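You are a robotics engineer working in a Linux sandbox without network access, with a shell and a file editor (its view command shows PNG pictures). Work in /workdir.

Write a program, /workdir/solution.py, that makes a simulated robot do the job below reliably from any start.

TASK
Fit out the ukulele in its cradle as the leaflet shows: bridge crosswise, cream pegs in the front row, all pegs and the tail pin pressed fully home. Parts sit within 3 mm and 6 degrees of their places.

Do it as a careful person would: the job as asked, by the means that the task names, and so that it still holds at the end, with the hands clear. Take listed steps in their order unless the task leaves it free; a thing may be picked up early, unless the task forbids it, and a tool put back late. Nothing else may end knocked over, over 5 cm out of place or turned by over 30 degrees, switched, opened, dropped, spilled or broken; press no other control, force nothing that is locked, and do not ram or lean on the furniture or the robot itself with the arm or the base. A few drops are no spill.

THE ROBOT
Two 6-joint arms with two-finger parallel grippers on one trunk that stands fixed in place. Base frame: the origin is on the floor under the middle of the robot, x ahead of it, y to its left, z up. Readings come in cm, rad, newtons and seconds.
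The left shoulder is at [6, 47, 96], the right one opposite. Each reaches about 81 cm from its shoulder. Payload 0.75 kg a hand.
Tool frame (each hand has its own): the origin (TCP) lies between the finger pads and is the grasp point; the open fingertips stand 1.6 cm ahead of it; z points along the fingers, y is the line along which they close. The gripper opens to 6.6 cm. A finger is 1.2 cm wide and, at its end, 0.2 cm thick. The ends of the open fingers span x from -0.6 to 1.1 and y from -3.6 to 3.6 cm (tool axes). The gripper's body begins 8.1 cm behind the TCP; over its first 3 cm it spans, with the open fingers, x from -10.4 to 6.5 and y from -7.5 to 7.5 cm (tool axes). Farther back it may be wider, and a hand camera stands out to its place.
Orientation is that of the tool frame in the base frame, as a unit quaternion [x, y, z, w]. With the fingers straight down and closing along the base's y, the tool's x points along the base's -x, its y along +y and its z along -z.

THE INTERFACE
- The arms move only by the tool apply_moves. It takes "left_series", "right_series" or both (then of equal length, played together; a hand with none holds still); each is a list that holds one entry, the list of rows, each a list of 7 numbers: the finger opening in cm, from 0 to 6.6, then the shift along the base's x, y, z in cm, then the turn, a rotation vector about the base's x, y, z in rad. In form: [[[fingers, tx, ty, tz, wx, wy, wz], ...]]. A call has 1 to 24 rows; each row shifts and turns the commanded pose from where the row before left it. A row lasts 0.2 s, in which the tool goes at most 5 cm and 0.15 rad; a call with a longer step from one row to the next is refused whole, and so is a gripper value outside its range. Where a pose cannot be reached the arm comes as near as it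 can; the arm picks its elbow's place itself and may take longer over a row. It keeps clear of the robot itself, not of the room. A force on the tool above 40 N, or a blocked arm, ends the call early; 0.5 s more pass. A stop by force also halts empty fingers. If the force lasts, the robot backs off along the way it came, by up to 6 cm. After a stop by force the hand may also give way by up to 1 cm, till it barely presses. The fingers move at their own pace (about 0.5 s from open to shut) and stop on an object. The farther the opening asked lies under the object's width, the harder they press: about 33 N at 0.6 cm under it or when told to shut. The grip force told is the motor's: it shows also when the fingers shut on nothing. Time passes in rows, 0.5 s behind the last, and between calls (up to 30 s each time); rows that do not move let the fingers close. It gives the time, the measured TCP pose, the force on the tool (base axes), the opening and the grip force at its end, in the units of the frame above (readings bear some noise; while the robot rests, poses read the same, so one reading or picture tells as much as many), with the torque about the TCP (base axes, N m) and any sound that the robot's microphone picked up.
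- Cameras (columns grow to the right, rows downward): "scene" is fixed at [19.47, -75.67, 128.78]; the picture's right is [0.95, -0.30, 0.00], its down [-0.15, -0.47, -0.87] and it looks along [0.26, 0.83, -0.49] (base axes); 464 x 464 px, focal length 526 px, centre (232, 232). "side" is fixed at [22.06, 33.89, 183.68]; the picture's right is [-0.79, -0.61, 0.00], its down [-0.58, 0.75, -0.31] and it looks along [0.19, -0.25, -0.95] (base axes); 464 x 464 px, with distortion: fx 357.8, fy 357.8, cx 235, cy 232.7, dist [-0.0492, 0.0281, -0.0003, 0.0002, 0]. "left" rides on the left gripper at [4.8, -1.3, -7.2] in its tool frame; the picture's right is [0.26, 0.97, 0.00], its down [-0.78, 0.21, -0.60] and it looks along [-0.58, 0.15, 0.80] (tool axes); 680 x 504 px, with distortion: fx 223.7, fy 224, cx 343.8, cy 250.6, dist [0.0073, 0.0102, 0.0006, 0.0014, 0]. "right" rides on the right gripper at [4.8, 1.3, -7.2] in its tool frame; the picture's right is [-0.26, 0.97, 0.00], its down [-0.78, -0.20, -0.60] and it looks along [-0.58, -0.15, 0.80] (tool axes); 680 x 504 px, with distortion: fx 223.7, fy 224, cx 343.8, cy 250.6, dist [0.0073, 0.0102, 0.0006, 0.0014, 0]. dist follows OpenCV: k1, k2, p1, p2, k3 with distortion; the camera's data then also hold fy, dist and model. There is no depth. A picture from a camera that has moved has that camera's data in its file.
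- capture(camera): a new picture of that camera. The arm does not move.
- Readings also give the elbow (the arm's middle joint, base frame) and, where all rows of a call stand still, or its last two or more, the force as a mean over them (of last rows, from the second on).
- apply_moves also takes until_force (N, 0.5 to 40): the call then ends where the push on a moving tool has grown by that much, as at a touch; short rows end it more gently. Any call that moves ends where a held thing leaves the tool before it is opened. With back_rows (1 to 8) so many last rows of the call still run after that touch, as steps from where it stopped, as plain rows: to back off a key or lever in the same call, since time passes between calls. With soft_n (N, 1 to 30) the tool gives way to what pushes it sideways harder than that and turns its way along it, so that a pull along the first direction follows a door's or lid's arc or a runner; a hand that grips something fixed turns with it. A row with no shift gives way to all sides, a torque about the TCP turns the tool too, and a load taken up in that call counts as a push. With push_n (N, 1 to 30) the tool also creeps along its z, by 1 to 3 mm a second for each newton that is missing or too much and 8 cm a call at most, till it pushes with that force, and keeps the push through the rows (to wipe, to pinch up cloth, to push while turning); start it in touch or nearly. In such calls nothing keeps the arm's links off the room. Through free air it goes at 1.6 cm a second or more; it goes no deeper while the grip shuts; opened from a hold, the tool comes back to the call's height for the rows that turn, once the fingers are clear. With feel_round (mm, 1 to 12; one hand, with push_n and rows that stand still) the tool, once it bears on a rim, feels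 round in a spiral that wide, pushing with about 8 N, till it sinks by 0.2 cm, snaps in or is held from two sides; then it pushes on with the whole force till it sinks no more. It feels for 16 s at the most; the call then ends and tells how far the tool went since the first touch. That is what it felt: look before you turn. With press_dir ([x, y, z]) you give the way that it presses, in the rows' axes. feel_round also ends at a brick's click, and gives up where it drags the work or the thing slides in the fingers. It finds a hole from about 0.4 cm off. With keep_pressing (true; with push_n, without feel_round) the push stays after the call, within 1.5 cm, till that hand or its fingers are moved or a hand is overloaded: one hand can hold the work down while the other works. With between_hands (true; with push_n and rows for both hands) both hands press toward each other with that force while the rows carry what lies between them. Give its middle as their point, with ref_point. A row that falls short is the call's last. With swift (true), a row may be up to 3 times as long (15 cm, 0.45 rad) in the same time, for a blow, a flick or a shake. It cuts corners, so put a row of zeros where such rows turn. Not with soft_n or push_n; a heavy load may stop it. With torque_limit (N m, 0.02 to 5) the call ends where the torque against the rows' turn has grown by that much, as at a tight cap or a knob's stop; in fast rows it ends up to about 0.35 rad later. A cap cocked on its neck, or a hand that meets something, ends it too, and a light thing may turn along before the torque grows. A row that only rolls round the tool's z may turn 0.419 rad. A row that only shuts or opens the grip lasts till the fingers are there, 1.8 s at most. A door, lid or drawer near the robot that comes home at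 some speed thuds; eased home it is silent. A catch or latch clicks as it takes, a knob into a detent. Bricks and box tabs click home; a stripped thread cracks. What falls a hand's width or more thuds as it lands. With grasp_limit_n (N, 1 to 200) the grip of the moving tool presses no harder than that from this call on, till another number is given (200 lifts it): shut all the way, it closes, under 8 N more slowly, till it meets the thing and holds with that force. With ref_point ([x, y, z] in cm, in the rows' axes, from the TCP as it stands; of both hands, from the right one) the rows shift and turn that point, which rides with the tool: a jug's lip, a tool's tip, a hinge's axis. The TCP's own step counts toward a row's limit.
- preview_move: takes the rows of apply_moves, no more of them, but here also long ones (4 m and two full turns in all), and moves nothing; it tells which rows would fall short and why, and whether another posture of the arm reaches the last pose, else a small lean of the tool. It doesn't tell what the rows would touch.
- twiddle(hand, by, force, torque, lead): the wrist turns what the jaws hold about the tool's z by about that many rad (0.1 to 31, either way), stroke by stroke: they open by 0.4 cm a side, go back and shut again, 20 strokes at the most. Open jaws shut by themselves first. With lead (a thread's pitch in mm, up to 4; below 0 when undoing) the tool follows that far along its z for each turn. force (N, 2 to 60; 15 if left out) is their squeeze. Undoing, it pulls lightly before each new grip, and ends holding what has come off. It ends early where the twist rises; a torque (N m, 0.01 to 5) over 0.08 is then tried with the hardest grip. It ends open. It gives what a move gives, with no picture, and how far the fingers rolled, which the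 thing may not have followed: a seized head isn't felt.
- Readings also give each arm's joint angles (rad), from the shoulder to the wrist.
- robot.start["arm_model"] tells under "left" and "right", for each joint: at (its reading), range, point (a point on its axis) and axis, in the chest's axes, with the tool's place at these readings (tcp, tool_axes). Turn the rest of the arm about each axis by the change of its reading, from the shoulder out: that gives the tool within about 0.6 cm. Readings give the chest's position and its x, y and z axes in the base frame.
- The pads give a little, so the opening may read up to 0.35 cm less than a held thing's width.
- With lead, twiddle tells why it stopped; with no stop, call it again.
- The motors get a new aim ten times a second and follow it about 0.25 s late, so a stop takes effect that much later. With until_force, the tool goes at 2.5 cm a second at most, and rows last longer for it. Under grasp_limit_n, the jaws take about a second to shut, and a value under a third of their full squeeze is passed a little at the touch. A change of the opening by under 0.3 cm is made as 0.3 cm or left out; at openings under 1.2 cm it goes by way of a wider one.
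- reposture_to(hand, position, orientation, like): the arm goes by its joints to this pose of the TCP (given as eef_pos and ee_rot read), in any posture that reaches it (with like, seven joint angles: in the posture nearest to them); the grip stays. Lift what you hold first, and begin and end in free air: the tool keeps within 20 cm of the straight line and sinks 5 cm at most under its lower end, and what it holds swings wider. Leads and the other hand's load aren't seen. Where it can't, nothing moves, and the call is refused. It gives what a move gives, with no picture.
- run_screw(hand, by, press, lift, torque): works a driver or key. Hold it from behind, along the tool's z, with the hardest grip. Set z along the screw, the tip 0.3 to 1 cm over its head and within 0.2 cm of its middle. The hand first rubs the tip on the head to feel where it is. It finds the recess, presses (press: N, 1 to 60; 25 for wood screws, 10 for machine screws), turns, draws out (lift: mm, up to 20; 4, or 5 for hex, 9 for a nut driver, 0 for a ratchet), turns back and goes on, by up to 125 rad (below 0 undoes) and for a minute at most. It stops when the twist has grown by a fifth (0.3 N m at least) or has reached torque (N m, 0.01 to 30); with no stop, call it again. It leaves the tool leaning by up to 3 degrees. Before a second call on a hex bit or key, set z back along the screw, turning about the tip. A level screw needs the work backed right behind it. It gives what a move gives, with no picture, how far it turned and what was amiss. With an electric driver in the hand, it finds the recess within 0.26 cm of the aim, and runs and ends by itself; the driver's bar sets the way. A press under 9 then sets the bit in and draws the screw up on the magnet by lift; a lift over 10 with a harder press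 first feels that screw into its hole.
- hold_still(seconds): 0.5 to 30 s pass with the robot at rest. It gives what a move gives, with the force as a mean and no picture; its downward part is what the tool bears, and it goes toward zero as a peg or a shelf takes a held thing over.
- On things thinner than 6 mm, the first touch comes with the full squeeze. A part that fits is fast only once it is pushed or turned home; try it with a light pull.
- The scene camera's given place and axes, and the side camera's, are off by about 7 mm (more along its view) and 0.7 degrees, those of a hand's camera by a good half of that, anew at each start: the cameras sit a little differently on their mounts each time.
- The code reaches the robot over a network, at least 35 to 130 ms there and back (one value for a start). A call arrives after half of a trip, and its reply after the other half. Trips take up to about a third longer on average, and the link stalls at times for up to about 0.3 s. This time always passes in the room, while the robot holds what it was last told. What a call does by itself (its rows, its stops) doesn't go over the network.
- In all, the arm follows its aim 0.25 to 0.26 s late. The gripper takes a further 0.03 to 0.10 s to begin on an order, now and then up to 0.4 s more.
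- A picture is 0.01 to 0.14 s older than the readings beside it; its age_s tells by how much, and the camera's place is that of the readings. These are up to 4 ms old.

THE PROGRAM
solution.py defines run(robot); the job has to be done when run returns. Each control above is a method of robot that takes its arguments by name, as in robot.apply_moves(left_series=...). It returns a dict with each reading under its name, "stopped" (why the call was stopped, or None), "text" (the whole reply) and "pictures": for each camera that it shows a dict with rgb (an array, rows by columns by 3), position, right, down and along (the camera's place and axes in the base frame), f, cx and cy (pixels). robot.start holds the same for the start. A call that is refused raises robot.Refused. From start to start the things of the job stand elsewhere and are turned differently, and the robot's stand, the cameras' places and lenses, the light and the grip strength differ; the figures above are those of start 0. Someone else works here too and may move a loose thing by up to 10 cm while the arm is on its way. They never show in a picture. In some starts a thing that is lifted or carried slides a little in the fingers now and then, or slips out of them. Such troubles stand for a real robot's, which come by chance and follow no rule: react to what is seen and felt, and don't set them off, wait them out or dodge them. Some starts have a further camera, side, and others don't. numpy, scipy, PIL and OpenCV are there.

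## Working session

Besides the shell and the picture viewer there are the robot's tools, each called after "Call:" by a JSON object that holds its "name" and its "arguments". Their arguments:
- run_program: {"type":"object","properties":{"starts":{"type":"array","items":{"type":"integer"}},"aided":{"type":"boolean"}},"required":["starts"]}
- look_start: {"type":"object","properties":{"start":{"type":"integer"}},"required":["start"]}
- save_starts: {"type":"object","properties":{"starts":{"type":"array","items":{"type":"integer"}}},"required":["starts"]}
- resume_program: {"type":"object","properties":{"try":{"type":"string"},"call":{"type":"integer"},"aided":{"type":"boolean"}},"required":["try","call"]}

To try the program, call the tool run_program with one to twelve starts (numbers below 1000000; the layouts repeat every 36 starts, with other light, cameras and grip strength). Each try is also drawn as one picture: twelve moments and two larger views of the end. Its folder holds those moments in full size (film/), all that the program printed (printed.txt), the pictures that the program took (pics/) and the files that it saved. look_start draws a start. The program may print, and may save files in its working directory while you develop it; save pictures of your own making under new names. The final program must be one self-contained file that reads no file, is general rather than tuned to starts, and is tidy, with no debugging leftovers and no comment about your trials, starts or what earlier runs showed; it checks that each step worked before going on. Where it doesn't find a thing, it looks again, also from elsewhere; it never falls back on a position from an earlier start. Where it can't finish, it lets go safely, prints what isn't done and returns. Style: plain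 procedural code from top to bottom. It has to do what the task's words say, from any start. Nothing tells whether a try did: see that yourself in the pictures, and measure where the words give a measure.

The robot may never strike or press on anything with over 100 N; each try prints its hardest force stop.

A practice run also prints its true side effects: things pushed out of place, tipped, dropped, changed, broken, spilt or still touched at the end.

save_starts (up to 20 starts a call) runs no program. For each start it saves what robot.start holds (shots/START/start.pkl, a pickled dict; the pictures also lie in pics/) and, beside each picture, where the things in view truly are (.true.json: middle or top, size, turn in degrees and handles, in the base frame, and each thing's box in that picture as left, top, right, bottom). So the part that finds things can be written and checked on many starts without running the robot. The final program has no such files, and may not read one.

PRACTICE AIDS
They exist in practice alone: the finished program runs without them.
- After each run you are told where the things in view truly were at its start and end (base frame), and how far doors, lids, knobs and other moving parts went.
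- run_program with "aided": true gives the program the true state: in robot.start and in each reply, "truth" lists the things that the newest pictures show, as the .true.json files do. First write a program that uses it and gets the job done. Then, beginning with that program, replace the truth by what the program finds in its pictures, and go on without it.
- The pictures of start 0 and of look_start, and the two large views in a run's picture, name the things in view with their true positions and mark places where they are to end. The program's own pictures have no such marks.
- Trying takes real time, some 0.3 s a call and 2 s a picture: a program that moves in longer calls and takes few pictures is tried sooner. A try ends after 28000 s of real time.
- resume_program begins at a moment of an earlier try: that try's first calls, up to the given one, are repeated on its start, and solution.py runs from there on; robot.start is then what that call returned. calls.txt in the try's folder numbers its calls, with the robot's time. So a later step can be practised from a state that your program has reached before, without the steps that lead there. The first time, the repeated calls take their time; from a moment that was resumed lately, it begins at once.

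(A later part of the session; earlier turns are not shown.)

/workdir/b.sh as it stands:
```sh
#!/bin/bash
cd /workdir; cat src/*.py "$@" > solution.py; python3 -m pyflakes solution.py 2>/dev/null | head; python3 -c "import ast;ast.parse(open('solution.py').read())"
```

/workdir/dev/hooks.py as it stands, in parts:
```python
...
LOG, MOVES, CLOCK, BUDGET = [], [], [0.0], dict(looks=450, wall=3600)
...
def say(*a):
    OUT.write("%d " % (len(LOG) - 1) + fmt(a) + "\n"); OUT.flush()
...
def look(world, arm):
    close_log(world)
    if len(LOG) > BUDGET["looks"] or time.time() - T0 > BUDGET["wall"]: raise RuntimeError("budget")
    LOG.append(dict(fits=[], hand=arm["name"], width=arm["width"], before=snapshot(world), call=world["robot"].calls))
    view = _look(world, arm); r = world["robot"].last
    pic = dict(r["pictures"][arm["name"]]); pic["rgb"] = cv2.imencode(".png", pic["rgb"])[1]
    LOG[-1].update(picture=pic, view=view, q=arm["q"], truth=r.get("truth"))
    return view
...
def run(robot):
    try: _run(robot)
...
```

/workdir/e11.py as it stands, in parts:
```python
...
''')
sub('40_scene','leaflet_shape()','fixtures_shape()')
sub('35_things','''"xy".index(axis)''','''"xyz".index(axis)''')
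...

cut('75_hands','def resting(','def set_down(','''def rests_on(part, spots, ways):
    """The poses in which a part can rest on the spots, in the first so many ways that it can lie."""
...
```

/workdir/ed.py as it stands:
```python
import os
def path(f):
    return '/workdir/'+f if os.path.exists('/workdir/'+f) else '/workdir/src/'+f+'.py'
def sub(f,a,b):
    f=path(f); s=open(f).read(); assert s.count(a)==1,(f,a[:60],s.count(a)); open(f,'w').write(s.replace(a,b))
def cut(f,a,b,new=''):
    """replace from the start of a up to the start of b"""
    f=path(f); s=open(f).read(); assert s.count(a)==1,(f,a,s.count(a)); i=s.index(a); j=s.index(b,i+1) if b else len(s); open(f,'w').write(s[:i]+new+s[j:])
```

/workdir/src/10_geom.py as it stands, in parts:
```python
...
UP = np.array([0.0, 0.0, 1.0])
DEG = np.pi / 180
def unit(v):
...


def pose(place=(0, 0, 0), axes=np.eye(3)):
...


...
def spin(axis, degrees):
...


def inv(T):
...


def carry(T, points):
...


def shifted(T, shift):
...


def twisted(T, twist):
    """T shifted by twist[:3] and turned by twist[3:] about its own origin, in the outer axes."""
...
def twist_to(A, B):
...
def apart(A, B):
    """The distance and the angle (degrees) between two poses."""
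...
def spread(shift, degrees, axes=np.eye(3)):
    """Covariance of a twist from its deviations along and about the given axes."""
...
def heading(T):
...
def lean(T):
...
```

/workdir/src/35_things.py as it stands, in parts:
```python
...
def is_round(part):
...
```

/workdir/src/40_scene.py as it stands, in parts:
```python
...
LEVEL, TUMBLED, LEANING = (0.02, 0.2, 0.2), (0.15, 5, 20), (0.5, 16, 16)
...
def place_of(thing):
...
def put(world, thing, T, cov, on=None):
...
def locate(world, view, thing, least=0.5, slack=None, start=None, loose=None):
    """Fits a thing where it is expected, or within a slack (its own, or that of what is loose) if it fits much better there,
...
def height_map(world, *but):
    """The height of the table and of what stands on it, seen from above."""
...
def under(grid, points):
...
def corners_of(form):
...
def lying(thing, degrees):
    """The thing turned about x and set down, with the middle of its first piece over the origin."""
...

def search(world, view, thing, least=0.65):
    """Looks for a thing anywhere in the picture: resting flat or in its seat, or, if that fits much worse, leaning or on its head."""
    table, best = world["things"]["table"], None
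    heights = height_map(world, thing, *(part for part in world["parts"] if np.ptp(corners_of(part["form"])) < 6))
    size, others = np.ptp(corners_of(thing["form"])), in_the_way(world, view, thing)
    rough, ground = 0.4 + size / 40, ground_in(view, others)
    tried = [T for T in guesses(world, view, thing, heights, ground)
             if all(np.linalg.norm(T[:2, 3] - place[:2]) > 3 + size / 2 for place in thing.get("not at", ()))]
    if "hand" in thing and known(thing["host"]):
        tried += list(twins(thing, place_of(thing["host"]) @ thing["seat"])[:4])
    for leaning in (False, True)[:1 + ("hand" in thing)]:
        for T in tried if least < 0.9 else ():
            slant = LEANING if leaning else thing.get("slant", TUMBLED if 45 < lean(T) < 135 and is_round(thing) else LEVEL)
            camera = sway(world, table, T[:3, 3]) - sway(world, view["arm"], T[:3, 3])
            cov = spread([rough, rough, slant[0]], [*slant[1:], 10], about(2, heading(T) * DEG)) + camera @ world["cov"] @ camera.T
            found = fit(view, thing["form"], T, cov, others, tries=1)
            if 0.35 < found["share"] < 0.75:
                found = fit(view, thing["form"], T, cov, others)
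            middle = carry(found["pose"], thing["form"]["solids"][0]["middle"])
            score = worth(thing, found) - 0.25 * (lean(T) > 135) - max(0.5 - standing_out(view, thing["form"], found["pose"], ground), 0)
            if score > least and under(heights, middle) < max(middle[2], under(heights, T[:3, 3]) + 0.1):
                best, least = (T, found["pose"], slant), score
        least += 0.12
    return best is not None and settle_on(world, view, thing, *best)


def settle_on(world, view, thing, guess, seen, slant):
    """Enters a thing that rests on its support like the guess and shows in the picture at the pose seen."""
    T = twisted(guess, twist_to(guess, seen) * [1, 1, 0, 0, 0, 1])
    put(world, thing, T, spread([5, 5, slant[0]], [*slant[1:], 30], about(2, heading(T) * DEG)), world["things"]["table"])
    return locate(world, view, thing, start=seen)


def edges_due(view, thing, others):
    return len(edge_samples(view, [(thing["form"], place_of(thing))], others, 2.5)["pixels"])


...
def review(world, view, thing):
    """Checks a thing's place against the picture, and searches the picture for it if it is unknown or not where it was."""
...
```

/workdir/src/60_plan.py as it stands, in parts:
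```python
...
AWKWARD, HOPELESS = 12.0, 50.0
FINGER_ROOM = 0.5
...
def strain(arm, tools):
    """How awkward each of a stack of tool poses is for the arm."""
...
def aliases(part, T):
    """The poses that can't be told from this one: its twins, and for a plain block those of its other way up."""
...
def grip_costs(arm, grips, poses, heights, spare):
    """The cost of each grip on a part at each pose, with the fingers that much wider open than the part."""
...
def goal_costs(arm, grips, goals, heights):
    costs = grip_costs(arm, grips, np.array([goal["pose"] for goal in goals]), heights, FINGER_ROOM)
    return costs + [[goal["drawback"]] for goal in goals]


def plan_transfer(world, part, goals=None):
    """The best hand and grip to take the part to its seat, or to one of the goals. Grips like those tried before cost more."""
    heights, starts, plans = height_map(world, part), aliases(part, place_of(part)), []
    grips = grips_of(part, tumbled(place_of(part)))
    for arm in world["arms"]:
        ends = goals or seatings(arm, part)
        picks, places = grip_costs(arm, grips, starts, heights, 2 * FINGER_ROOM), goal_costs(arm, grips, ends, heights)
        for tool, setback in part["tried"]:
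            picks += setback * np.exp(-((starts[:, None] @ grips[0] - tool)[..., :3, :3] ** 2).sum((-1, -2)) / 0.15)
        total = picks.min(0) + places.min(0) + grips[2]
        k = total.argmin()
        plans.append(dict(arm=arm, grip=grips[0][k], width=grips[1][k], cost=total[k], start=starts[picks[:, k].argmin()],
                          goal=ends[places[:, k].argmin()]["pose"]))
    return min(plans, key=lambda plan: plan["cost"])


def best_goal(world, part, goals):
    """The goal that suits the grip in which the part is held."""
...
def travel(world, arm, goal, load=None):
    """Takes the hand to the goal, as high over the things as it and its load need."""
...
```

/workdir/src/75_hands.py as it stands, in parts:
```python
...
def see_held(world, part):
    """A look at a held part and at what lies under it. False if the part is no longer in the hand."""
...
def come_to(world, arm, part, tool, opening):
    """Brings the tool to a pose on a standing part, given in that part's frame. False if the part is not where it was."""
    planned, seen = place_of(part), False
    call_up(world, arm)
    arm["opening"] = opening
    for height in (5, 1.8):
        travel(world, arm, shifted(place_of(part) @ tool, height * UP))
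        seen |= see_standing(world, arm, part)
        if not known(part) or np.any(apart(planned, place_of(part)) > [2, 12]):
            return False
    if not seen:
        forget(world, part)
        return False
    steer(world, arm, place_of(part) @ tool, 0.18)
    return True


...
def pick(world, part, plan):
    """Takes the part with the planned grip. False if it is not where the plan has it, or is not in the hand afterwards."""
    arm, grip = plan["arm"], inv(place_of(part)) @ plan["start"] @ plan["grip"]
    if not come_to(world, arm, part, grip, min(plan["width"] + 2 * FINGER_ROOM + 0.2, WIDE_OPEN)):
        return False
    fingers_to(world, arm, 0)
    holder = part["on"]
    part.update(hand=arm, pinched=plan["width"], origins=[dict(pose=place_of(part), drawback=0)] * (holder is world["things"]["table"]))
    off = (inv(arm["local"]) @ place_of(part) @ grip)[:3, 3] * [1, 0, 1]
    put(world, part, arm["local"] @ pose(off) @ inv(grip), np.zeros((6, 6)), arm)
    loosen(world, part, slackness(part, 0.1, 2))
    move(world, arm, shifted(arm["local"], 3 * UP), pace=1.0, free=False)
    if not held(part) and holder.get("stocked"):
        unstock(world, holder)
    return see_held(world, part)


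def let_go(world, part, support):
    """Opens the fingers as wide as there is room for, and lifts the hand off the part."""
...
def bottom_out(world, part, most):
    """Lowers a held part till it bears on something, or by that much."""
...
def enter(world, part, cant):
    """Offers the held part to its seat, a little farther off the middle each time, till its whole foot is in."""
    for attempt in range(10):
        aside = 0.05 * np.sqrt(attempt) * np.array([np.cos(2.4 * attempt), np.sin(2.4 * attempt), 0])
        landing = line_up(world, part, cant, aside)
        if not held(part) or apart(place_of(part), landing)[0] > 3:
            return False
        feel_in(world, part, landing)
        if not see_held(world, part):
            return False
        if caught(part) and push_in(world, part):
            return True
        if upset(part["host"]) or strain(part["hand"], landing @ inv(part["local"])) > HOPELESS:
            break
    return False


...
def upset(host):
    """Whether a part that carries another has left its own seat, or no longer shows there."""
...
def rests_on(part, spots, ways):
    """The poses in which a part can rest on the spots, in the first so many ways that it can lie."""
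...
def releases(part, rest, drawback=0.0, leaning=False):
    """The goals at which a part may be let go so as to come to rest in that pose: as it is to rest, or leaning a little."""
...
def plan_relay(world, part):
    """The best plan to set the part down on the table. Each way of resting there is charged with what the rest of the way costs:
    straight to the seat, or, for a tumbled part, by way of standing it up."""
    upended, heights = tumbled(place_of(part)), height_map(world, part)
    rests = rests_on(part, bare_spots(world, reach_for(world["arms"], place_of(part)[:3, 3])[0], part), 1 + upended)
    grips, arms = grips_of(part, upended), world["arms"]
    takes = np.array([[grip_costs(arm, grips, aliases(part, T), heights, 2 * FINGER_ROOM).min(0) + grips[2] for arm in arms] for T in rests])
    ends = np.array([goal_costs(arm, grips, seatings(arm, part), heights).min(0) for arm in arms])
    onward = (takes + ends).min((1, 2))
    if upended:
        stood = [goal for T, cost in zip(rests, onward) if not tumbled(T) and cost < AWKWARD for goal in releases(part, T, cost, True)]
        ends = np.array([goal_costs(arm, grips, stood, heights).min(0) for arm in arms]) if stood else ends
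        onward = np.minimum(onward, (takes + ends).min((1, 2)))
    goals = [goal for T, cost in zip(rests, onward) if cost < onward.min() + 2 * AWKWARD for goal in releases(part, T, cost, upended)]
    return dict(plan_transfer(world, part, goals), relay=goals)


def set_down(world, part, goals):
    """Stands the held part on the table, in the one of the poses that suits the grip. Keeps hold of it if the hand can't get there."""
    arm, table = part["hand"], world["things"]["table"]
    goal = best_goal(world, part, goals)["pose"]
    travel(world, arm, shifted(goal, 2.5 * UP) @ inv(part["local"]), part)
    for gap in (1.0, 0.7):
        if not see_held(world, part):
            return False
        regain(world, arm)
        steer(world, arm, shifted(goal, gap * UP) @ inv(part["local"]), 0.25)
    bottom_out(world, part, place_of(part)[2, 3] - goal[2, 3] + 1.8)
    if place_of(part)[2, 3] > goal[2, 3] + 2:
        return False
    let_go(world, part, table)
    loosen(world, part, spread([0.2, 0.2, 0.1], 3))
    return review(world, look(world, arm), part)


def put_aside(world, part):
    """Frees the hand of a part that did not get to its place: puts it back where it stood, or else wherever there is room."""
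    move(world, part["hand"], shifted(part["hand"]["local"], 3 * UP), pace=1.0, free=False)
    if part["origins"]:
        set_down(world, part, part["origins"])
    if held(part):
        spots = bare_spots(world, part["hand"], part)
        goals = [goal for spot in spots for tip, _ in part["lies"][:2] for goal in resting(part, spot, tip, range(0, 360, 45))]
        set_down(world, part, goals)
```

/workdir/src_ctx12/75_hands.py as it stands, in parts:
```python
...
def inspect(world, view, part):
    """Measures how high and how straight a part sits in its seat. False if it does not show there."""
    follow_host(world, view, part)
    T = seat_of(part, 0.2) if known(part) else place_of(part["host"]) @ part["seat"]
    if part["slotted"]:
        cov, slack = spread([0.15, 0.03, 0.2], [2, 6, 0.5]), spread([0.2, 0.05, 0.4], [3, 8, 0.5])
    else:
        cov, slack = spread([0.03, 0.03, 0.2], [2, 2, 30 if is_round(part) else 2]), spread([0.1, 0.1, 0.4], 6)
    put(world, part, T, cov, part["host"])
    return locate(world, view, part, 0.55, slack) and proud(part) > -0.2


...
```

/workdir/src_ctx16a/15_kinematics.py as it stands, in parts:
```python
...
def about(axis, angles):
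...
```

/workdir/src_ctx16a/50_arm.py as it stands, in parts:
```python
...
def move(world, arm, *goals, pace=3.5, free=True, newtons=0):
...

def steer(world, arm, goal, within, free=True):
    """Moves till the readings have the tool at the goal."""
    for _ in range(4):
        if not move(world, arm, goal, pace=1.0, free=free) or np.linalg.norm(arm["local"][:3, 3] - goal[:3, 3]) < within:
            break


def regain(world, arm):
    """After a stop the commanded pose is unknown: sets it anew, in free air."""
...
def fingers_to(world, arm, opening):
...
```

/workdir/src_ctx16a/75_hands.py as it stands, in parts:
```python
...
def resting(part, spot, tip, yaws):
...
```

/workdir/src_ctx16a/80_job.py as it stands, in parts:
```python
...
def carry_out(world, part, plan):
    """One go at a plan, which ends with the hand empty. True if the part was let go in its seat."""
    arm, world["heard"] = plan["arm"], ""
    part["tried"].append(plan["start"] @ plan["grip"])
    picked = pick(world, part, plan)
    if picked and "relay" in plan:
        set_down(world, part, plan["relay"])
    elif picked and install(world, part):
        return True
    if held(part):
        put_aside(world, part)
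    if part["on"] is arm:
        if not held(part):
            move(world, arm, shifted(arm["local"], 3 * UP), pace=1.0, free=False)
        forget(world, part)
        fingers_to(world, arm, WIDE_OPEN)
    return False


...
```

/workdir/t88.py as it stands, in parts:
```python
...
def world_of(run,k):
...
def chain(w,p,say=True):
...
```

```bash
cd /workdir && cat > e12.py <<'EOF'
from ed import *
sub('60_plan','''    costs = grip_costs(arm, grips, np.array([goal["pose"] for goal in goals]), heights, FINGER_ROOM)
    return costs + [[goal["drawback"]] for goal in goals]
''','''    poses, batch = np.array([goal["pose"] for goal in goals]), 1 + 10000 // len(grips[0])
    costs = np.vstack([grip_costs(arm, grips, poses[k:k + batch], heights, FINGER_ROOM) for k in range(0, len(poses), batch)])
    return costs + [[goal["drawback"]] for goal in goals]
''')
sub('60_plan','''np.exp(-((starts[:, None] @ grips[0] - tool)[..., :3, :3] ** 2).sum((-1, -2)) / 0.15)''',
 '''np.exp(-((starts[:, None] @ grips[0] - tool) ** 2 @ [1, 1, 1, 0.005]).sum(-1) / 0.15)''')
sub('80_job','''    part["tried"].append(plan["start"] @ plan["grip"])
    picked = pick(world, part, plan)
''','''    picked = pick(world, part, plan)
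    part["tried"].append((plan["start"] @ plan["grip"], AWKWARD if arm["astray"] and not picked else 1))
''')
sub('50_arm','''    """Moves till the readings have the tool at the goal."""
    for _ in range(4):
        if not move(world, arm, goal, pace=1.0, free=free) or np.linalg.norm(arm["local"][:3, 3] - goal[:3, 3]) < within:''',
'''    """Moves till the readings have the tool at the goal, within so much (in all, or along each axis)."""
    for _ in range(tries):
        if not move(world, arm, goal, pace=1.0) or np.linalg.norm((arm["local"] - goal)[:3, 3] / within) < 1:''')
sub('50_arm','def steer(world, arm, goal, within, free=True):','def steer(world, arm, goal, within, tries=4):')
sub('75_hands','steer(world, arm, place_of(part) @ tool, 0.18)','steer(world, arm, place_of(part) @ tool, [0.22, 0.22, 0.1], 7)')
sub('75_hands','''    arm, grip = plan["arm"], inv(place_of(part)) @ plan["start"] @ plan["grip"]
    if not''','''    arm, grip = plan["arm"], plan["grip"]
    part["local"] = part["local"] @ inv(place_of(part)) @ plan["start"]
    if not''')
sub('75_hands','''    part.update(hand=arm, pinched=plan["width"], origins=[dict(pose=place_of(part), drawback=0)] * (holder is world["things"]["table"]))''',
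'''    part.update(hand=arm, pinched=plan["width"], origins=releases(part, place_of(part)) * (holder is world["things"]["table"]))''')
sub('75_hands','''    """Offers the held part to its seat, a little farther off the middle each time, till its whole foot is in."""
    for attempt''','''    """Offers the held part to its seat, a little farther off the middle each time, till its whole foot is in.
    Gives up on a seat that has come adrift, and on a block that has been pushed far along the fingers."""
    grip = part["local"]
    for attempt''')
sub('75_hands','''        if upset(part["host"]) or strain(part["hand"], landing @ inv(part["local"])) > HOPELESS:''',
'''        slid = part["slotted"] and apart(grip, part["local"])[0] > 0.9
        if slid or upset(part["host"]) or strain(part["hand"], landing @ inv(part["local"])) > HOPELESS:''')
cut('75_hands','def set_down(','def put_aside(','''def set_down(world, part, goals):
    """Sets the held part on the table, at the one of the goals that suits the grip. Keeps hold of it if the hand can't get there."""
    arm, table, chosen = part["hand"], world["things"]["table"], best_goal(world, part, goals)
    goal, rest = chosen["pose"], chosen["rest"]
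    travel(world, arm, shifted(goal, 2.5 * UP) @ inv(part["local"]), part)
    for gap in (1.0, 0.7):
        if not see_held(world, part):
            return False
        regain(world, arm)
        steer(world, arm, shifted(goal, gap * UP) @ inv(part["local"]), 0.25)
    bottom_out(world, part, place_of(part)[2, 3] - goal[2, 3] + 1.8)
    if place_of(part)[2, 3] > goal[2, 3] + 2:
        return False
    let_go(world, part, table)
    rest_at(world, part, twisted(rest, twist_to(goal, place_of(part)) * [1, 1, 0, 0, 0, 1]), slant_of(part, rest), 0.3, 5)
    return review(world, look(world, arm), part)


''')
sub('75_hands','''        goals = [goal for spot in spots for tip, _ in part["lies"][:2] for goal in resting(part, spot, tip, range(0, 360, 45))]
        set_down(world, part, goals)''','''        set_down(world, part, [goal for rest in rests_on(part, spots, 2) for goal in releases(part, rest)])''')
sub('40_scene','''            slant = LEANING if leaning else thing.get("slant", TUMBLED if 45 < lean(T) < 135 and is_round(thing) else LEVEL)
''','''            slant = LEANING if leaning else slant_of(thing, T)
''')
sub('40_scene','''def search(world''','''def slant_of(thing, T):
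    return thing.get("slant", TUMBLED if 45 < lean(T) < 135 and is_round(thing) else LEVEL)


def search(world''')
cut('40_scene','def settle_on(','def edges_due(','''def rest_at(world, thing, T, slant, shift, degrees):
    """Enters a thing that rests at about that pose, give or take a slant, and a shift and a turn along its support."""
    cov = spread([shift, shift, slant[0]], [*slant[1:], degrees], about(2, heading(T) * DEG))
    put(world, thing, T, cov, world["things"]["table"])


''')
sub('40_scene','''    return best is not None and settle_on(world, view, thing, *best)
''','''    if best is None:
        return False
    T, seen, slant = best
    rest_at(world, thing, twisted(T, twist_to(T, seen) * [1, 1, 0, 0, 0, 1]), slant, 5, 30)
    return locate(world, view, thing, start=seen)
''')
EOF
python3 e12.py && grep -n "steer(\|settle_on" src/*.py dev/hooks.py | cut -c1-150; ./b.sh; python3 lint.py;  /usr/bin/env python3 - <<'EOF'
import resource,subprocess
subprocess.run('python3 t88.py 044_start294 26 nut',shell=True,cwd='/workdir'); print(resource.getrusage(resource.RUSAGE_CHILDREN).ru_maxrss/1e3,'MB')
EOF
```

```text
src/50_arm.py:138:def steer(world, arm, goal, within, tries=4):
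src/75_hands.py:61:    steer(world, arm, place_of(part) @ tool, [0.22, 0.22, 0.1], 7)
src/75_hands.py:182:        steer(world, arm, hover @ inv(part["local"]), 0.2)
src/75_hands.py:292:    steer(world, arm, shifted(tool, carry(place_of(thing), point) + 0.5 * UP), 0.12)
src/75_hands.py:421:        steer(world, arm, shifted(goal, gap * UP) @ inv(part["local"]), 0.25)
unused [] twice []
long [(1794, 141)] 1954 lines
[[44, 2], [44, -4], [40, 6], [42, 12], [44, -10], [46, -16], [48, -22], [38, 16], [36, 10]]
    True right cost 18.3 w 1.8 tilt 30 -> 30 goal [43. -4. 75.] lean 90 yaw -90 q [ 0.8  1.1  0.9 -0.6  1.3  1.9] [ 0.7  0.8  1.4  0.7  0.7 -1.3] 13s
    False right cost 9.9 w 3.6 tilt -30 -> 56 goal [ 56. -24.  78.] lean 6 yaw 179 q [ 1.   0.9  1.4 -0.7  0.7 -1.7] [ 0.1  0.9  1.3  1.1  1.2 -2. ] 0s
(True, [np.float64(18.3), np.float64(9.9)])
178.048 MB
```

```bash
cd /workdir && python3 - <<'EOF'
from ed import *
sub('75_hands','''    arm, grip = plan["arm"], plan["grip"]
    part["local"] = part["local"] @ inv(place_of(part)) @ plan["start"]
''','''    if part["slotted"]:
        part["local"] = part["local"] @ inv(place_of(part)) @ plan["start"]
    arm, grip = plan["arm"], inv(place_of(part)) @ plan["start"] @ plan["grip"]
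''')
sub('75_hands','''    takes = np.array([[grip_costs(arm, grips, aliases(part, T), heights, 2 * FINGER_ROOM).min(0) + grips[2] for arm in arms] for T in rests])
''','''    takes = grips[2] + [[grip_costs(arm, grips, aliases(part, T), heights, 2 * FINGER_ROOM).min(0) for arm in arms] for T in rests]
''')
EOF
cat > t93.py <<'EOF'
"""t93.py RUN LOOK NAME N : chains from random lying poses"""
from t88 import *
w=world_of(sys.argv[1],int(sys.argv[2])); p=w['things'][sys.argv[3].replace('_',' ')]; dice=np.random.default_rng(int(sys.argv[5]) if len(sys.argv)>5 else 0)
H=height_map(w,p); lvl=place_of(w['things']['table'])[2,3]; U=place_of(w['things']['ukulele'])[:3,3]; n=0
while n<int(sys.argv[4]):
    spot=np.array([dice.uniform(36,U[0]+7),dice.uniform(-38,42),lvl]); yaw=dice.uniform(0,360); T=pose(spot)@spin('z',yaw)@lying(p,p['lies'][1][0])
    C=carry(T,corners_of(p['form'])); z=under(H,np.r_[C,[C.mean(0)]])
    if np.ptp(z)>0.3 or z.max()>lvl+5: continue
    T=shifted(T,(z.max()-lvl)*UP); n+=1; put(w,p,T,spread(0.1,1),w['things']['table']); t=time.time(); ok,steps=chain(w,p,False)
    print(ok,T[:3,3].round(0),'yaw %3.0f'%yaw,[float(s) for s in steps],'%.0fs'%(time.time()-t),flush=True)
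EOF
export OMP_NUM_THREADS=1 OPENBLAS_NUM_THREADS=1; (python3 t93.py 044_start288 41 nut 20 > v/o1.txt &  python3 t93.py 044_start294 26 nut 20 1 > v/o2.txt; wait); cat v/o1.txt; echo; cat v/o2.txt
```

```text
True [56. 19. 78.] yaw 196 [15.0, 6.9, 6.7] 8s
True [67. 28. 78.] yaw   1 [21.9, 14.5, 6.9, 6.7] 18s
True [ 65. -35.  74.] yaw 263 [15.1, 6.3] 9s
True [42. 30. 74.] yaw 195 [14.5, 6.9, 6.7] 10s
True [46. -3. 74.] yaw  10 [15.2, 6.7, 6.7] 11s
True [41. 15. 74.] yaw 233 [15.5, 6.9, 6.7] 9s
True [56. -6. 74.] yaw 359 [22.7, 14.2, 6.3] 17s
True [52. 34. 74.] yaw 336 [14.5, 6.9, 6.7] 11s
True [47.  7. 74.] yaw 116 [14.6, 6.9, 6.7] 10s
True [ 55. -12.  74.] yaw 141 [17.6, 6.3] 9s
True [44. 33. 74.] yaw  21 [15.2, 6.9, 6.7] 17s
True [ 47. -27.  76.] yaw 162 [15.8, 6.3] 8s
True [ 62. -19.  78.] yaw  19 [21.2, 14.1, 6.3] 16s
True [ 56. -15.  74.] yaw 242 [15.7, 6.3] 8s
True [40. 13. 74.] yaw 334 [14.5, 6.9, 6.7] 9s
True [50. 37. 74.] yaw 180 [21.9, 14.5, 6.9, 6.7] 18s
True [50. 13. 74.] yaw 358 [17.2, 6.9, 6.7] 9s
False [68. -1. 74.] yaw 273 [201.8] 7s
True [53.  5. 74.] yaw 283 [18.3, 6.7] 7s
True [50. 21. 74.] yaw 256 [16.6, 6.9, 6.7] 15s

True [49. 39. 75.] yaw  52 [8.8, 0.9] 16s
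False [ 61. -14.  75.] yaw 152 [68.8] 18s
True [44. 25. 75.] yaw 109 [8.8, 0.9] 20s
True [ 48. -28.  75.] yaw 145 [15.4, 9.8] 19s
True [ 42. -17.  75.] yaw 270 [11.8] 0s
True [44.  2. 75.] yaw 353 [10.2] 0s
True [62. 19. 75.] yaw 195 [10.0, 2.6] 17s
True [ 44. -24.  75.] yaw 349 [9.5, 0.9] 17s
True [ 51. -29.  75.] yaw 224 [11.0] 0s
True [57. 12. 78.] yaw 330 [15.8, 10.0] 18s
True [37.  3. 75.] yaw 165 [11.3] 0s
True [38. 14. 75.] yaw 307 [8.8, 0.9] 18s
True [41. 27. 76.] yaw 246 [10.3, 0.9] 18s
True [ 42. -31.  76.] yaw 308 [11.0] 0s
True [59. 31. 75.] yaw 170 [8.8, 0.9] 17s
True [55. 29. 75.] yaw 101 [9.6, 0.9] 16s
True [43. 13. 75.] yaw 290 [8.9, 0.9] 16s
True [ 62. -27.  75.] yaw 174 [16.9, 11.5] 16s
True [37. 17. 75.] yaw 331 [8.8, 0.9] 15s
True [59. 32. 75.] yaw 238 [10.5, 2.5] 14s
```

```bash
cd /workdir && cat > dev/drop2.py <<'EOF'

# forced drops of nut and saddle: at the first lift, or on the way to the seat
BUDGET.update(looks=200, wall=1500)
ONLY, DROPS = ["soundboard", "fretboard", "nut", "saddle"], ["nut", "saddle"]
DROPPED, DICE = set(), np.random.default_rng(int(time.time() * 1000) % 100000)
EARLY = {n: DICE.random() < 0.45 for n in DROPS}
_pick2, _approach2, _fit_part2 = pick, approach, fit_part
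def let_fall(world, part):
    DROPPED.add(part["name"]); fingers_to(world, part["hand"], 5.5); fingers_to(world, part["hand"], 0); say("DROP", part["name"], place_of(part)[:3, 3])
def pick(world, part, plan):
    r = _pick2(world, part, plan)
    if r and part["name"] in DROPS and part["name"] not in DROPPED and EARLY[part["name"]]:
        arm = part["hand"]; way = unit(np.array([44, 5, 0]) - arm["local"][:3, 3] * [1, 1, 0])
        move(world, arm, twisted(arm["local"], np.r_[way * DICE.uniform(4, 9) + 2 * UP, place_of(part)[:3, 0] * DICE.choice([-0.35, 0.35])]), pace=1.5, free=False)
        let_fall(world, part); return False
    return r
def approach(world, part, goal):
    if part["name"] in DROPS and part["name"] not in DROPPED:
        travel(world, part["hand"], shifted(goal, [DICE.uniform(-7, -1), DICE.uniform(0, 9), 5.5]) @ inv(part["local"]), part)
        let_fall(world, part); return False
    return _approach2(world, part, goal)
def fit_part(world, part):
    return _fit_part2(world, part) if part["name"] in ONLY else False
EOF
./b.sh dev/hooks.py dev/drop2.py
```

```text
(no output)
```

Call:
{"name": "run_program", "arguments": {"starts": [288,290,294,295,279,283,281,296]}}

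```text
start 288: the program ran to its end; ended at 506 s after 288 calls; force stops 0; side effects: none; picture: runs/045_start288/film.png
truly, at the start (base frame, cm): round soundboard middle [57.1, 50.2, 74.9], turned 24.0 degrees; cream bone saddle middle [44.0, 43.5, 75.4], turned -90.0 degrees; black string nut middle [44.7, 30.6, 74.9], turned -119.0 degrees; dark fretboard middle [46.8, 6.0, 75.2], turned -92.0 degrees; shell medallion middle [38.5, 27.2, 74.7], turned 134.0 degrees; shell medallion middle [40.4, 20.6, 74.7], turned 155.0 degrees; cream tuning peg middle [42.0, -15.5, 76.3], turned -90.0 degrees; cream tuning peg middle [42.0, -20.5, 76.3], turned -90.0 degrees; cream tuning peg middle [42.0, -25.5, 76.3], turned -90.0 degrees; cream tuning peg middle [42.0, -30.5, 76.3], turned -90.0 degrees; black tuning peg middle [47.5, -15.5, 76.3], turned -90.0 degrees; black tuning peg middle [47.5, -20.5, 76.3], turned -90.0 degrees; black tuning peg middle [47.5, -25.5, 76.3], turned -90.0 degrees; black tuning peg middle [47.5, -30.5, 76.3], turned -90.0 degrees; brass tail pin middle [44.7, -35.5, 76.0], turned -90.0 degrees; ukulele body middle [61.0, 4.3, 76.9], turned -90.0 degrees
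truly, at the end (base frame, cm): round soundboard middle [61.0, 22.5, 78.1], turned 90.0 degrees; cream bone saddle middle [61.0, 22.6, 79.2], turned -90.0 degrees; black string nut middle [61.1, -9.2, 78.1], turned -90.0 degrees; dark fretboard middle [61.1, 1.5, 78.2], turned -90.0 degrees; shell medallion middle [38.5, 27.2, 74.7], turned 134.0 degrees; shell medallion middle [40.5, 20.5, 74.7], turned 156.0 degrees; cream tuning peg middle [42.0, -15.5, 76.3], turned -90.0 degrees; cream tuning peg middle [42.0, -20.5, 76.3], turned -90.0 degrees; cream tuning peg middle [42.0, -25.5, 76.3], turned -90.0 degrees; cream tuning peg middle [42.0, -30.5, 76.3], turned -90.0 degrees; black tuning peg middle [47.5, -15.5, 76.3], turned -90.0 degrees; black tuning peg middle [47.5, -20.5, 76.3], turned -90.0 degrees; black tuning peg middle [47.5, -25.5, 76.3], turned -90.0 degrees; black tuning peg middle [47.5, -30.5, 76.3], turned -90.0 degrees; brass tail pin middle [44.7, -35.5, 76.0], turned -90.0 degrees
Not done: tail pin, medallion 1, medallion 2, black peg 1, black peg 2, black peg 3, black peg 4, cream peg 1, cream peg 2, cream peg 3, cream peg 4
68 looks 288 calls 506 s; wall 603

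start 290: the program ran to its end; ended at 1041 s after 608 calls; force stops 1, the hardest at 40 N; side effects: none; picture: runs/045_start290/film.png
truly, at the start (base frame, cm): round soundboard middle [56.2, 44.7, 74.9], turned -178.0 degrees; cream bone saddle middle [44.0, 43.5, 75.4], turned -90.0 degrees; black string nut middle [45.6, 32.1, 74.9], turned 87.0 degrees; dark fretboard middle [41.1, 3.0, 75.1], turned -93.0 degrees; shell medallion middle [41.7, 27.1, 74.7], turned -163.0 degrees; shell medallion middle [45.4, 52.0, 74.7], turned -44.0 degrees; cream tuning peg middle [42.0, -15.5, 76.3], turned -90.0 degrees; cream tuning peg middle [42.0, -20.5, 76.3], turned -90.0 degrees; cream tuning peg middle [42.0, -25.5, 76.3], turned -90.0 degrees; cream tuning peg middle [42.0, -30.5, 76.3], turned -90.0 degrees; black tuning peg middle [47.5, -15.5, 76.3], turned -90.0 degrees; black tuning peg middle [47.5, -20.5, 76.3], turned -90.0 degrees; black tuning peg middle [47.5, -25.5, 76.3], turned -90.0 degrees; black tuning peg middle [47.5, -30.5, 76.3], turned -90.0 degrees; brass tail pin middle [44.7, -35.5, 76.0], turned -90.0 degrees; ukulele body middle [61.0, 4.3, 76.9], turned -90.0 degrees
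truly, at the end (base frame, cm): round soundboard middle [61.2, 22.5, 78.1], turned -90.0 degrees; cream bone saddle middle [61.3, 22.5, 79.2], turned 90.0 degrees; black string nut middle [61.0, -9.3, 78.1], turned -90.0 degrees; dark fretboard middle [61.0, 1.5, 78.2], turned -90.0 degrees; shell medallion middle [41.7, 27.1, 74.7], turned -163.0 degrees; shell medallion middle [45.4, 52.0, 74.7], turned -44.0 degrees; cream tuning peg middle [42.0, -15.5, 76.3], turned -90.0 degrees; cream tuning peg middle [42.0, -20.5, 76.3], turned -90.0 degrees; cream tuning peg middle [42.0, -25.5, 76.3], turned -90.0 degrees; cream tuning peg middle [42.0, -30.5, 76.3], turned -90.0 degrees; black tuning peg middle [47.5, -15.5, 76.3], turned -90.0 degrees; black tuning peg middle [47.5, -20.5, 76.3], turned -90.0 degrees; black tuning peg middle [47.5, -25.5, 76.3], turned -90.0 degrees; black tuning peg middle [47.5, -30.5, 76.3], turned -90.0 degrees; brass tail pin middle [44.7, -35.5, 76.0], turned -90.0 degrees
Not done: tail pin, medallion 1, medallion 2, black peg 1, black peg 2, black peg 3, black peg 4, cream peg 1, cream peg 2, cream peg 3, cream peg 4
129 looks 608 calls 1041 s; wall 1155

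start 294: the program ran to its end; ended at 693 s after 468 calls; force stops 0; side effects: none; picture: runs/045_start294/film.png
truly, at the start (base frame, cm): round soundboard middle [64.4, 32.7, 74.9], turned -106.0 degrees; cream bone saddle middle [39.0, 28.5, 75.4], turned -90.0 degrees; black string nut middle [44.2, -3.3, 74.9], turned -16.0 degrees; dark fretboard middle [37.8, -8.6, 75.2], turned -87.0 degrees; shell medallion middle [49.1, 26.3, 74.7], turned -125.0 degrees; shell medallion middle [39.6, -22.0, 74.7], turned -81.0 degrees; cream tuning peg middle [37.0, -30.5, 76.3], turned -90.0 degrees; cream tuning peg middle [37.0, -35.5, 76.3], turned -90.0 degrees; cream tuning peg middle [37.0, -40.5, 76.3], turned -90.0 degrees; cream tuning peg middle [37.0, -45.5, 76.3], turned -90.0 degrees; black tuning peg middle [42.5, -30.5, 76.3], turned -90.0 degrees; black tuning peg middle [42.5, -35.5, 76.3], turned -90.0 degrees; black tuning peg middle [42.5, -40.5, 76.3], turned -90.0 degrees; black tuning peg middle [42.5, -45.5, 76.3], turned -90.0 degrees; brass tail pin middle [39.7, -50.5, 76.0], turned -90.0 degrees; ukulele body middle [56.0, -10.7, 76.9], turned -90.0 degrees
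truly, at the end (base frame, cm): round soundboard middle [56.2, 7.4, 78.1], turned -88.0 degrees; cream bone saddle middle [56.2, 7.4, 79.2], turned 92.0 degrees; black string nut middle [56.0, -24.4, 78.1], turned -90.0 degrees; dark fretboard middle [56.1, -13.6, 78.2], turned -90.0 degrees; shell medallion middle [49.1, 26.3, 74.7], turned -125.0 degrees; shell medallion middle [39.6, -22.0, 74.7], turned -81.0 degrees; cream tuning peg middle [37.0, -30.5, 76.3], turned -90.0 degrees; cream tuning peg middle [37.0, -35.5, 76.3], turned -90.0 degrees; cream tuning peg middle [37.0, -40.5, 76.3], turned -90.0 degrees; cream tuning peg middle [37.0, -45.5, 76.3], turned -90.0 degrees; black tuning peg middle [42.5, -30.5, 76.3], turned -90.0 degrees; black tuning peg middle [42.5, -35.5, 76.3], turned -90.0 degrees; black tuning peg middle [42.5, -40.5, 76.3], turned -90.0 degrees; black tuning peg middle [42.5, -45.5, 76.3], turned -90.0 degrees; brass tail pin middle [39.7, -50.5, 76.0], turned -90.0 degrees
Not done: tail pin, medallion 1, medallion 2, black peg 1, black peg 2, black peg 3, black peg 4, cream peg 1, cream peg 2, cream peg 3, cream peg 4
85 looks 468 calls 693 s; wall 858

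start 295: the program ran to its end; ended at 597 s after 314 calls; force stops 0; side effects: none; picture: runs/045_start295/film.png
truly, at the start (base frame, cm): round soundboard middle [64.8, 31.1, 74.9], turned 120.0 degrees; cream bone saddle middle [39.0, 28.5, 75.4], turned -90.0 degrees; black string nut middle [34.5, 37.6, 74.9], turned 65.0 degrees; dark fretboard middle [41.4, -3.7, 75.0], turned -83.0 degrees; shell medallion middle [42.2, 40.0, 74.7], turned -56.0 degrees; shell medallion middle [40.0, 15.9, 74.7], turned -67.0 degrees; cream tuning peg middle [37.0, -30.5, 76.3], turned -90.0 degrees; cream tuning peg middle [37.0, -35.5, 76.3], turned -90.0 degrees; cream tuning peg middle [37.0, -40.5, 76.3], turned -90.0 degrees; cream tuning peg middle [37.0, -45.5, 76.3], turned -90.0 degrees; black tuning peg middle [42.5, -30.5, 76.3], turned -90.0 degrees; black tuning peg middle [42.5, -35.5, 76.3], turned -90.0 degrees; black tuning peg middle [42.5, -40.5, 76.3], turned -90.0 degrees; black tuning peg middle [42.5, -45.5, 76.3], turned -90.0 degrees; brass tail pin middle [39.7, -50.5, 76.0], turned -90.0 degrees; ukulele body middle [56.0, -10.7, 76.9], turned -90.0 degrees
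truly, at the end (base frame, cm): round soundboard middle [56.2, 7.5, 78.1], turned 91.0 degrees; cream bone saddle middle [56.2, 7.5, 79.2], turned 91.0 degrees; black string nut middle [56.0, -24.4, 78.1], turned 90.0 degrees; dark fretboard middle [56.0, -13.7, 78.2], turned -90.0 degrees; shell medallion middle [42.2, 40.0, 74.7], turned -56.0 degrees; shell medallion middle [40.0, 15.9, 74.7], turned -67.0 degrees; cream tuning peg middle [37.0, -30.5, 76.3], turned -90.0 degrees; cream tuning peg middle [37.0, -35.5, 76.3], turned -90.0 degrees; cream tuning peg middle [37.0, -40.5, 76.3], turned -90.0 degrees; cream tuning peg middle [37.0, -45.5, 76.3], turned -90.0 degrees; black tuning peg middle [42.5, -30.5, 76.3], turned -90.0 degrees; black tuning peg middle [42.5, -35.5, 76.3], turned -90.0 degrees; black tuning peg middle [42.5, -40.5, 76.3], turned -90.0 degrees; black tuning peg middle [42.5, -45.5, 76.3], turned -90.0 degrees; brass tail pin middle [39.7, -50.5, 76.0], turned -90.0 degrees
Not done: tail pin, medallion 1, medallion 2, black peg 1, black peg 2, black peg 3, black peg 4, cream peg 1, cream peg 2, cream peg 3, cream peg 4
76 looks 314 calls 597 s; wall 660

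start 279: the program ran to its end; ended at 837 s after 572 calls; force stops 4, the hardest at 40 N; side effects: none; picture: runs/045_start279/film.png
truly, at the start (base frame, cm): round soundboard middle [62.6, 39.2, 74.9], turned -132.0 degrees; cream bone saddle middle [44.0, 38.5, 75.4], turned -90.0 degrees; black string nut middle [37.2, 29.7, 74.9], turned -23.0 degrees; dark fretboard middle [43.2, 2.0, 75.2], turned -111.0 degrees; shell medallion middle [47.9, 22.8, 74.7], turned -126.0 degrees; shell medallion middle [50.9, 46.7, 74.7], turned 142.0 degrees; cream tuning peg middle [42.0, -20.5, 76.3], turned -90.0 degrees; cream tuning peg middle [42.0, -25.5, 76.3], turned -90.0 degrees; cream tuning peg middle [42.0, -30.5, 76.3], turned -90.0 degrees; cream tuning peg middle [42.0, -35.5, 76.3], turned -90.0 degrees; black tuning peg middle [47.5, -20.5, 76.3], turned -90.0 degrees; black tuning peg middle [47.5, -25.5, 76.3], turned -90.0 degrees; black tuning peg middle [47.5, -30.5, 76.3], turned -90.0 degrees; black tuning peg middle [47.5, -35.5, 76.3], turned -90.0 degrees; brass tail pin middle [44.8, -40.5, 76.0], turned -90.0 degrees; ukulele body middle [61.0, -0.7, 76.9], turned -90.0 degrees
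truly, at the end (base frame, cm): round soundboard middle [61.0, 17.6, 78.1], turned -90.0 degrees; cream bone saddle middle [61.0, 17.6, 79.2], turned -90.0 degrees; black string nut middle [61.1, -14.2, 78.1], turned -90.0 degrees; dark fretboard middle [61.0, -3.4, 78.2], turned -90.0 degrees; shell medallion middle [47.9, 22.8, 74.7], turned -126.0 degrees; shell medallion middle [50.9, 46.7, 74.7], turned 142.0 degrees; cream tuning peg middle [42.0, -20.5, 76.3], turned -90.0 degrees; cream tuning peg middle [42.0, -25.5, 76.3], turned -90.0 degrees; cream tuning peg middle [42.0, -30.5, 76.3], turned -90.0 degrees; cream tuning peg middle [42.0, -35.5, 76.3], turned -90.0 degrees; black tuning peg middle [47.5, -20.5, 76.3], turned -90.0 degrees; black tuning peg middle [47.5, -25.5, 76.3], turned -90.0 degrees; black tuning peg middle [47.5, -30.5, 76.3], turned -90.0 degrees; black tuning peg middle [47.5, -35.5, 76.3], turned -90.0 degrees; brass tail pin middle [44.8, -40.5, 76.0], turned -90.0 degrees
Not done: tail pin, medallion 1, medallion 2, black peg 1, black peg 2, black peg 3, black peg 4, cream peg 1, cream peg 2, cream peg 3, cream peg 4
93 looks 572 calls 837 s; wall 976

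start 283: the program ran to its end; ended at 1097 s after 713 calls; force stops 2, the hardest at 42 N; side effects: none; picture: runs/045_start283/film.png
truly, at the start (base frame, cm): round soundboard middle [64.5, 21.9, 74.9], turned 38.0 degrees; cream bone saddle middle [34.0, 23.5, 75.4], turned -90.0 degrees; black string nut middle [40.6, 30.8, 74.9], turned 2.0 degrees; dark fretboard middle [34.8, -2.3, 75.1], turned -72.0 degrees; shell medallion middle [52.0, 23.8, 74.7], turned -148.0 degrees; shell medallion middle [44.8, 23.9, 74.7], turned 177.0 degrees; cream tuning peg middle [32.0, -35.5, 76.3], turned -90.0 degrees; cream tuning peg middle [32.0, -40.5, 76.3], turned -90.0 degrees; cream tuning peg middle [32.0, -45.5, 76.3], turned -90.0 degrees; cream tuning peg middle [32.0, -50.5, 76.3], turned -90.0 degrees; black tuning peg middle [37.5, -35.5, 76.3], turned -90.0 degrees; black tuning peg middle [37.5, -40.5, 76.3], turned -90.0 degrees; black tuning peg middle [37.5, -45.5, 76.3], turned -90.0 degrees; black tuning peg middle [37.5, -50.5, 76.3], turned -90.0 degrees; brass tail pin middle [34.7, -55.5, 76.0], turned -90.0 degrees; ukulele body middle [51.0, -15.7, 76.9], turned -90.0 degrees
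truly, at the end (base frame, cm): round soundboard middle [51.2, 2.4, 78.1], turned 93.0 degrees; cream bone saddle middle [51.2, 2.4, 79.2], turned 93.0 degrees; black string nut middle [51.0, -29.4, 78.1], turned 90.0 degrees; dark fretboard middle [51.0, -18.7, 78.2], turned -90.0 degrees; shell medallion middle [52.0, 23.8, 74.7], turned -148.0 degrees; shell medallion middle [44.8, 23.9, 74.7], turned 177.0 degrees; cream tuning peg middle [32.0, -35.5, 76.3], turned -90.0 degrees; cream tuning peg middle [32.0, -40.5, 76.3], turned -90.0 degrees; cream tuning peg middle [32.0, -45.5, 76.3], turned -90.0 degrees; cream tuning peg middle [32.0, -50.5, 76.3], turned -90.0 degrees; black tuning peg middle [37.5, -35.5, 76.3], turned -90.0 degrees; black tuning peg middle [37.5, -40.5, 76.3], turned -90.0 degrees; black tuning peg middle [37.5, -45.5, 76.3], turned -90.0 degrees; black tuning peg middle [37.5, -50.5, 76.3], turned -90.0 degrees; brass tail pin middle [34.7, -55.5, 76.0], turned -90.0 degrees
Not done: tail pin, medallion 1, medallion 2, black peg 1, black peg 2, black peg 3, black peg 4, cream peg 1, cream peg 2, cream peg 3, cream peg 4
115 looks 713 calls 1097 s; wall 1349

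start 281: the program ran to its end; ended at 570 s after 333 calls; force stops 0; side effects: none; picture: runs/045_start281/film.png
truly, at the start (base frame, cm): round soundboard middle [53.1, 33.7, 74.9], turned 129.0 degrees; cream bone saddle middle [39.0, 33.5, 75.4], turned -90.0 degrees; black string nut middle [44.4, 43.9, 74.9], turned 81.0 degrees; dark fretboard middle [39.5, -10.0, 75.2], turned -87.0 degrees; shell medallion middle [33.7, 4.9, 74.7], turned -111.0 degrees; shell medallion middle [36.1, 20.0, 74.7], turned 68.0 degrees; cream tuning peg middle [37.0, -25.5, 76.3], turned -90.0 degrees; cream tuning peg middle [37.0, -30.5, 76.3], turned -90.0 degrees; cream tuning peg middle [37.0, -35.5, 76.3], turned -90.0 degrees; cream tuning peg middle [37.0, -40.5, 76.3], turned -90.0 degrees; black tuning peg middle [42.5, -25.5, 76.3], turned -90.0 degrees; black tuning peg middle [42.5, -30.5, 76.3], turned -90.0 degrees; black tuning peg middle [42.5, -35.5, 76.3], turned -90.0 degrees; black tuning peg middle [42.5, -40.5, 76.3], turned -90.0 degrees; brass tail pin middle [39.7, -45.5, 76.0], turned -90.0 degrees; ukulele body middle [56.0, -5.7, 76.9], turned -90.0 degrees
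truly, at the end (base frame, cm): round soundboard middle [56.2, 12.4, 78.1], turned 91.0 degrees; cream bone saddle middle [56.2, 12.3, 79.2], turned 91.0 degrees; black string nut middle [56.0, -19.4, 78.1], turned -90.0 degrees; dark fretboard middle [56.1, -8.6, 78.2], turned -90.0 degrees; shell medallion middle [33.7, 4.9, 74.7], turned -111.0 degrees; shell medallion middle [36.1, 20.0, 74.7], turned 68.0 degrees; cream tuning peg middle [37.0, -25.5, 76.3], turned -90.0 degrees; cream tuning peg middle [37.0, -30.5, 76.3], turned -90.0 degrees; cream tuning peg middle [37.0, -35.5, 76.3], turned -90.0 degrees; cream tuning peg middle [37.0, -40.5, 76.3], turned -90.0 degrees; black tuning peg middle [42.5, -25.5, 76.3], turned -90.0 degrees; black tuning peg middle [42.5, -30.5, 76.3], turned -90.0 degrees; black tuning peg middle [42.5, -35.5, 76.3], turned -90.0 degrees; black tuning peg middle [42.5, -40.5, 76.3], turned -90.0 degrees; brass tail pin middle [39.7, -45.5, 76.0], turned -90.0 degrees
Not done: tail pin, medallion 1, medallion 2, black peg 1, black peg 2, black peg 3, black peg 4, cream peg 1, cream peg 2, cream peg 3, cream peg 4
74 looks 333 calls 570 s; wall 683

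start 296: the program ran to its end; ended at 588 s after 306 calls; force stops 0; side effects: none; picture: runs/045_start296/film.png
truly, at the start (base frame, cm): round soundboard middle [63.7, 47.2, 74.9], turned 161.0 degrees; cream bone saddle middle [44.0, 43.5, 75.4], turned -90.0 degrees; black string nut middle [40.6, 26.8, 74.9], turned 179.0 degrees; dark fretboard middle [44.1, -0.6, 75.2], turned -83.0 degrees; shell medallion middle [37.3, 40.3, 74.7], turned 129.0 degrees; shell medallion middle [46.3, 23.5, 74.7], turned -115.0 degrees; cream tuning peg middle [42.0, -15.5, 76.3], turned -90.0 degrees; cream tuning peg middle [42.0, -20.5, 76.3], turned -90.0 degrees; cream tuning peg middle [42.0, -25.5, 76.3], turned -90.0 degrees; cream tuning peg middle [42.0, -30.5, 76.3], turned -90.0 degrees; black tuning peg middle [47.5, -15.5, 76.3], turned -90.0 degrees; black tuning peg middle [47.5, -20.5, 76.3], turned -90.0 degrees; black tuning peg middle [47.5, -25.5, 76.3], turned -90.0 degrees; black tuning peg middle [47.5, -30.5, 76.3], turned -90.0 degrees; brass tail pin middle [44.7, -35.5, 76.0], turned -90.0 degrees; ukulele body middle [61.0, 4.3, 76.9], turned -90.0 degrees
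truly, at the end (base frame, cm): round soundboard middle [60.9, 22.5, 78.1], turned 91.0 degrees; cream bone saddle middle [61.0, 22.5, 79.2], turned 91.0 degrees; black string nut middle [61.1, -9.3, 78.1], turned -90.0 degrees; dark fretboard middle [61.0, 1.5, 78.2], turned -90.0 degrees; shell medallion middle [37.3, 40.3, 74.7], turned 129.0 degrees; shell medallion middle [46.3, 23.5, 74.7], turned -115.0 degrees; cream tuning peg middle [42.0, -15.5, 76.3], turned -90.0 degrees; cream tuning peg middle [42.0, -20.5, 76.3], turned -90.0 degrees; cream tuning peg middle [42.0, -25.5, 76.3], turned -90.0 degrees; cream tuning peg middle [42.0, -30.5, 76.3], turned -90.0 degrees; black tuning peg middle [47.5, -15.5, 76.3], turned -90.0 degrees; black tuning peg middle [47.5, -20.5, 76.3], turned -90.0 degrees; black tuning peg middle [47.5, -25.5, 76.3], turned -90.0 degrees; black tuning peg middle [47.5, -30.5, 76.3], turned -90.0 degrees; brass tail pin middle [44.7, -35.5, 76.0], turned -90.0 degrees
Not done: tail pin, medallion 1, medallion 2, black peg 1, black peg 2, black peg 3, black peg 4, cream peg 1, cream peg 2, cream peg 3, cream peg 4
70 looks 306 calls 588 s; wall 666
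```

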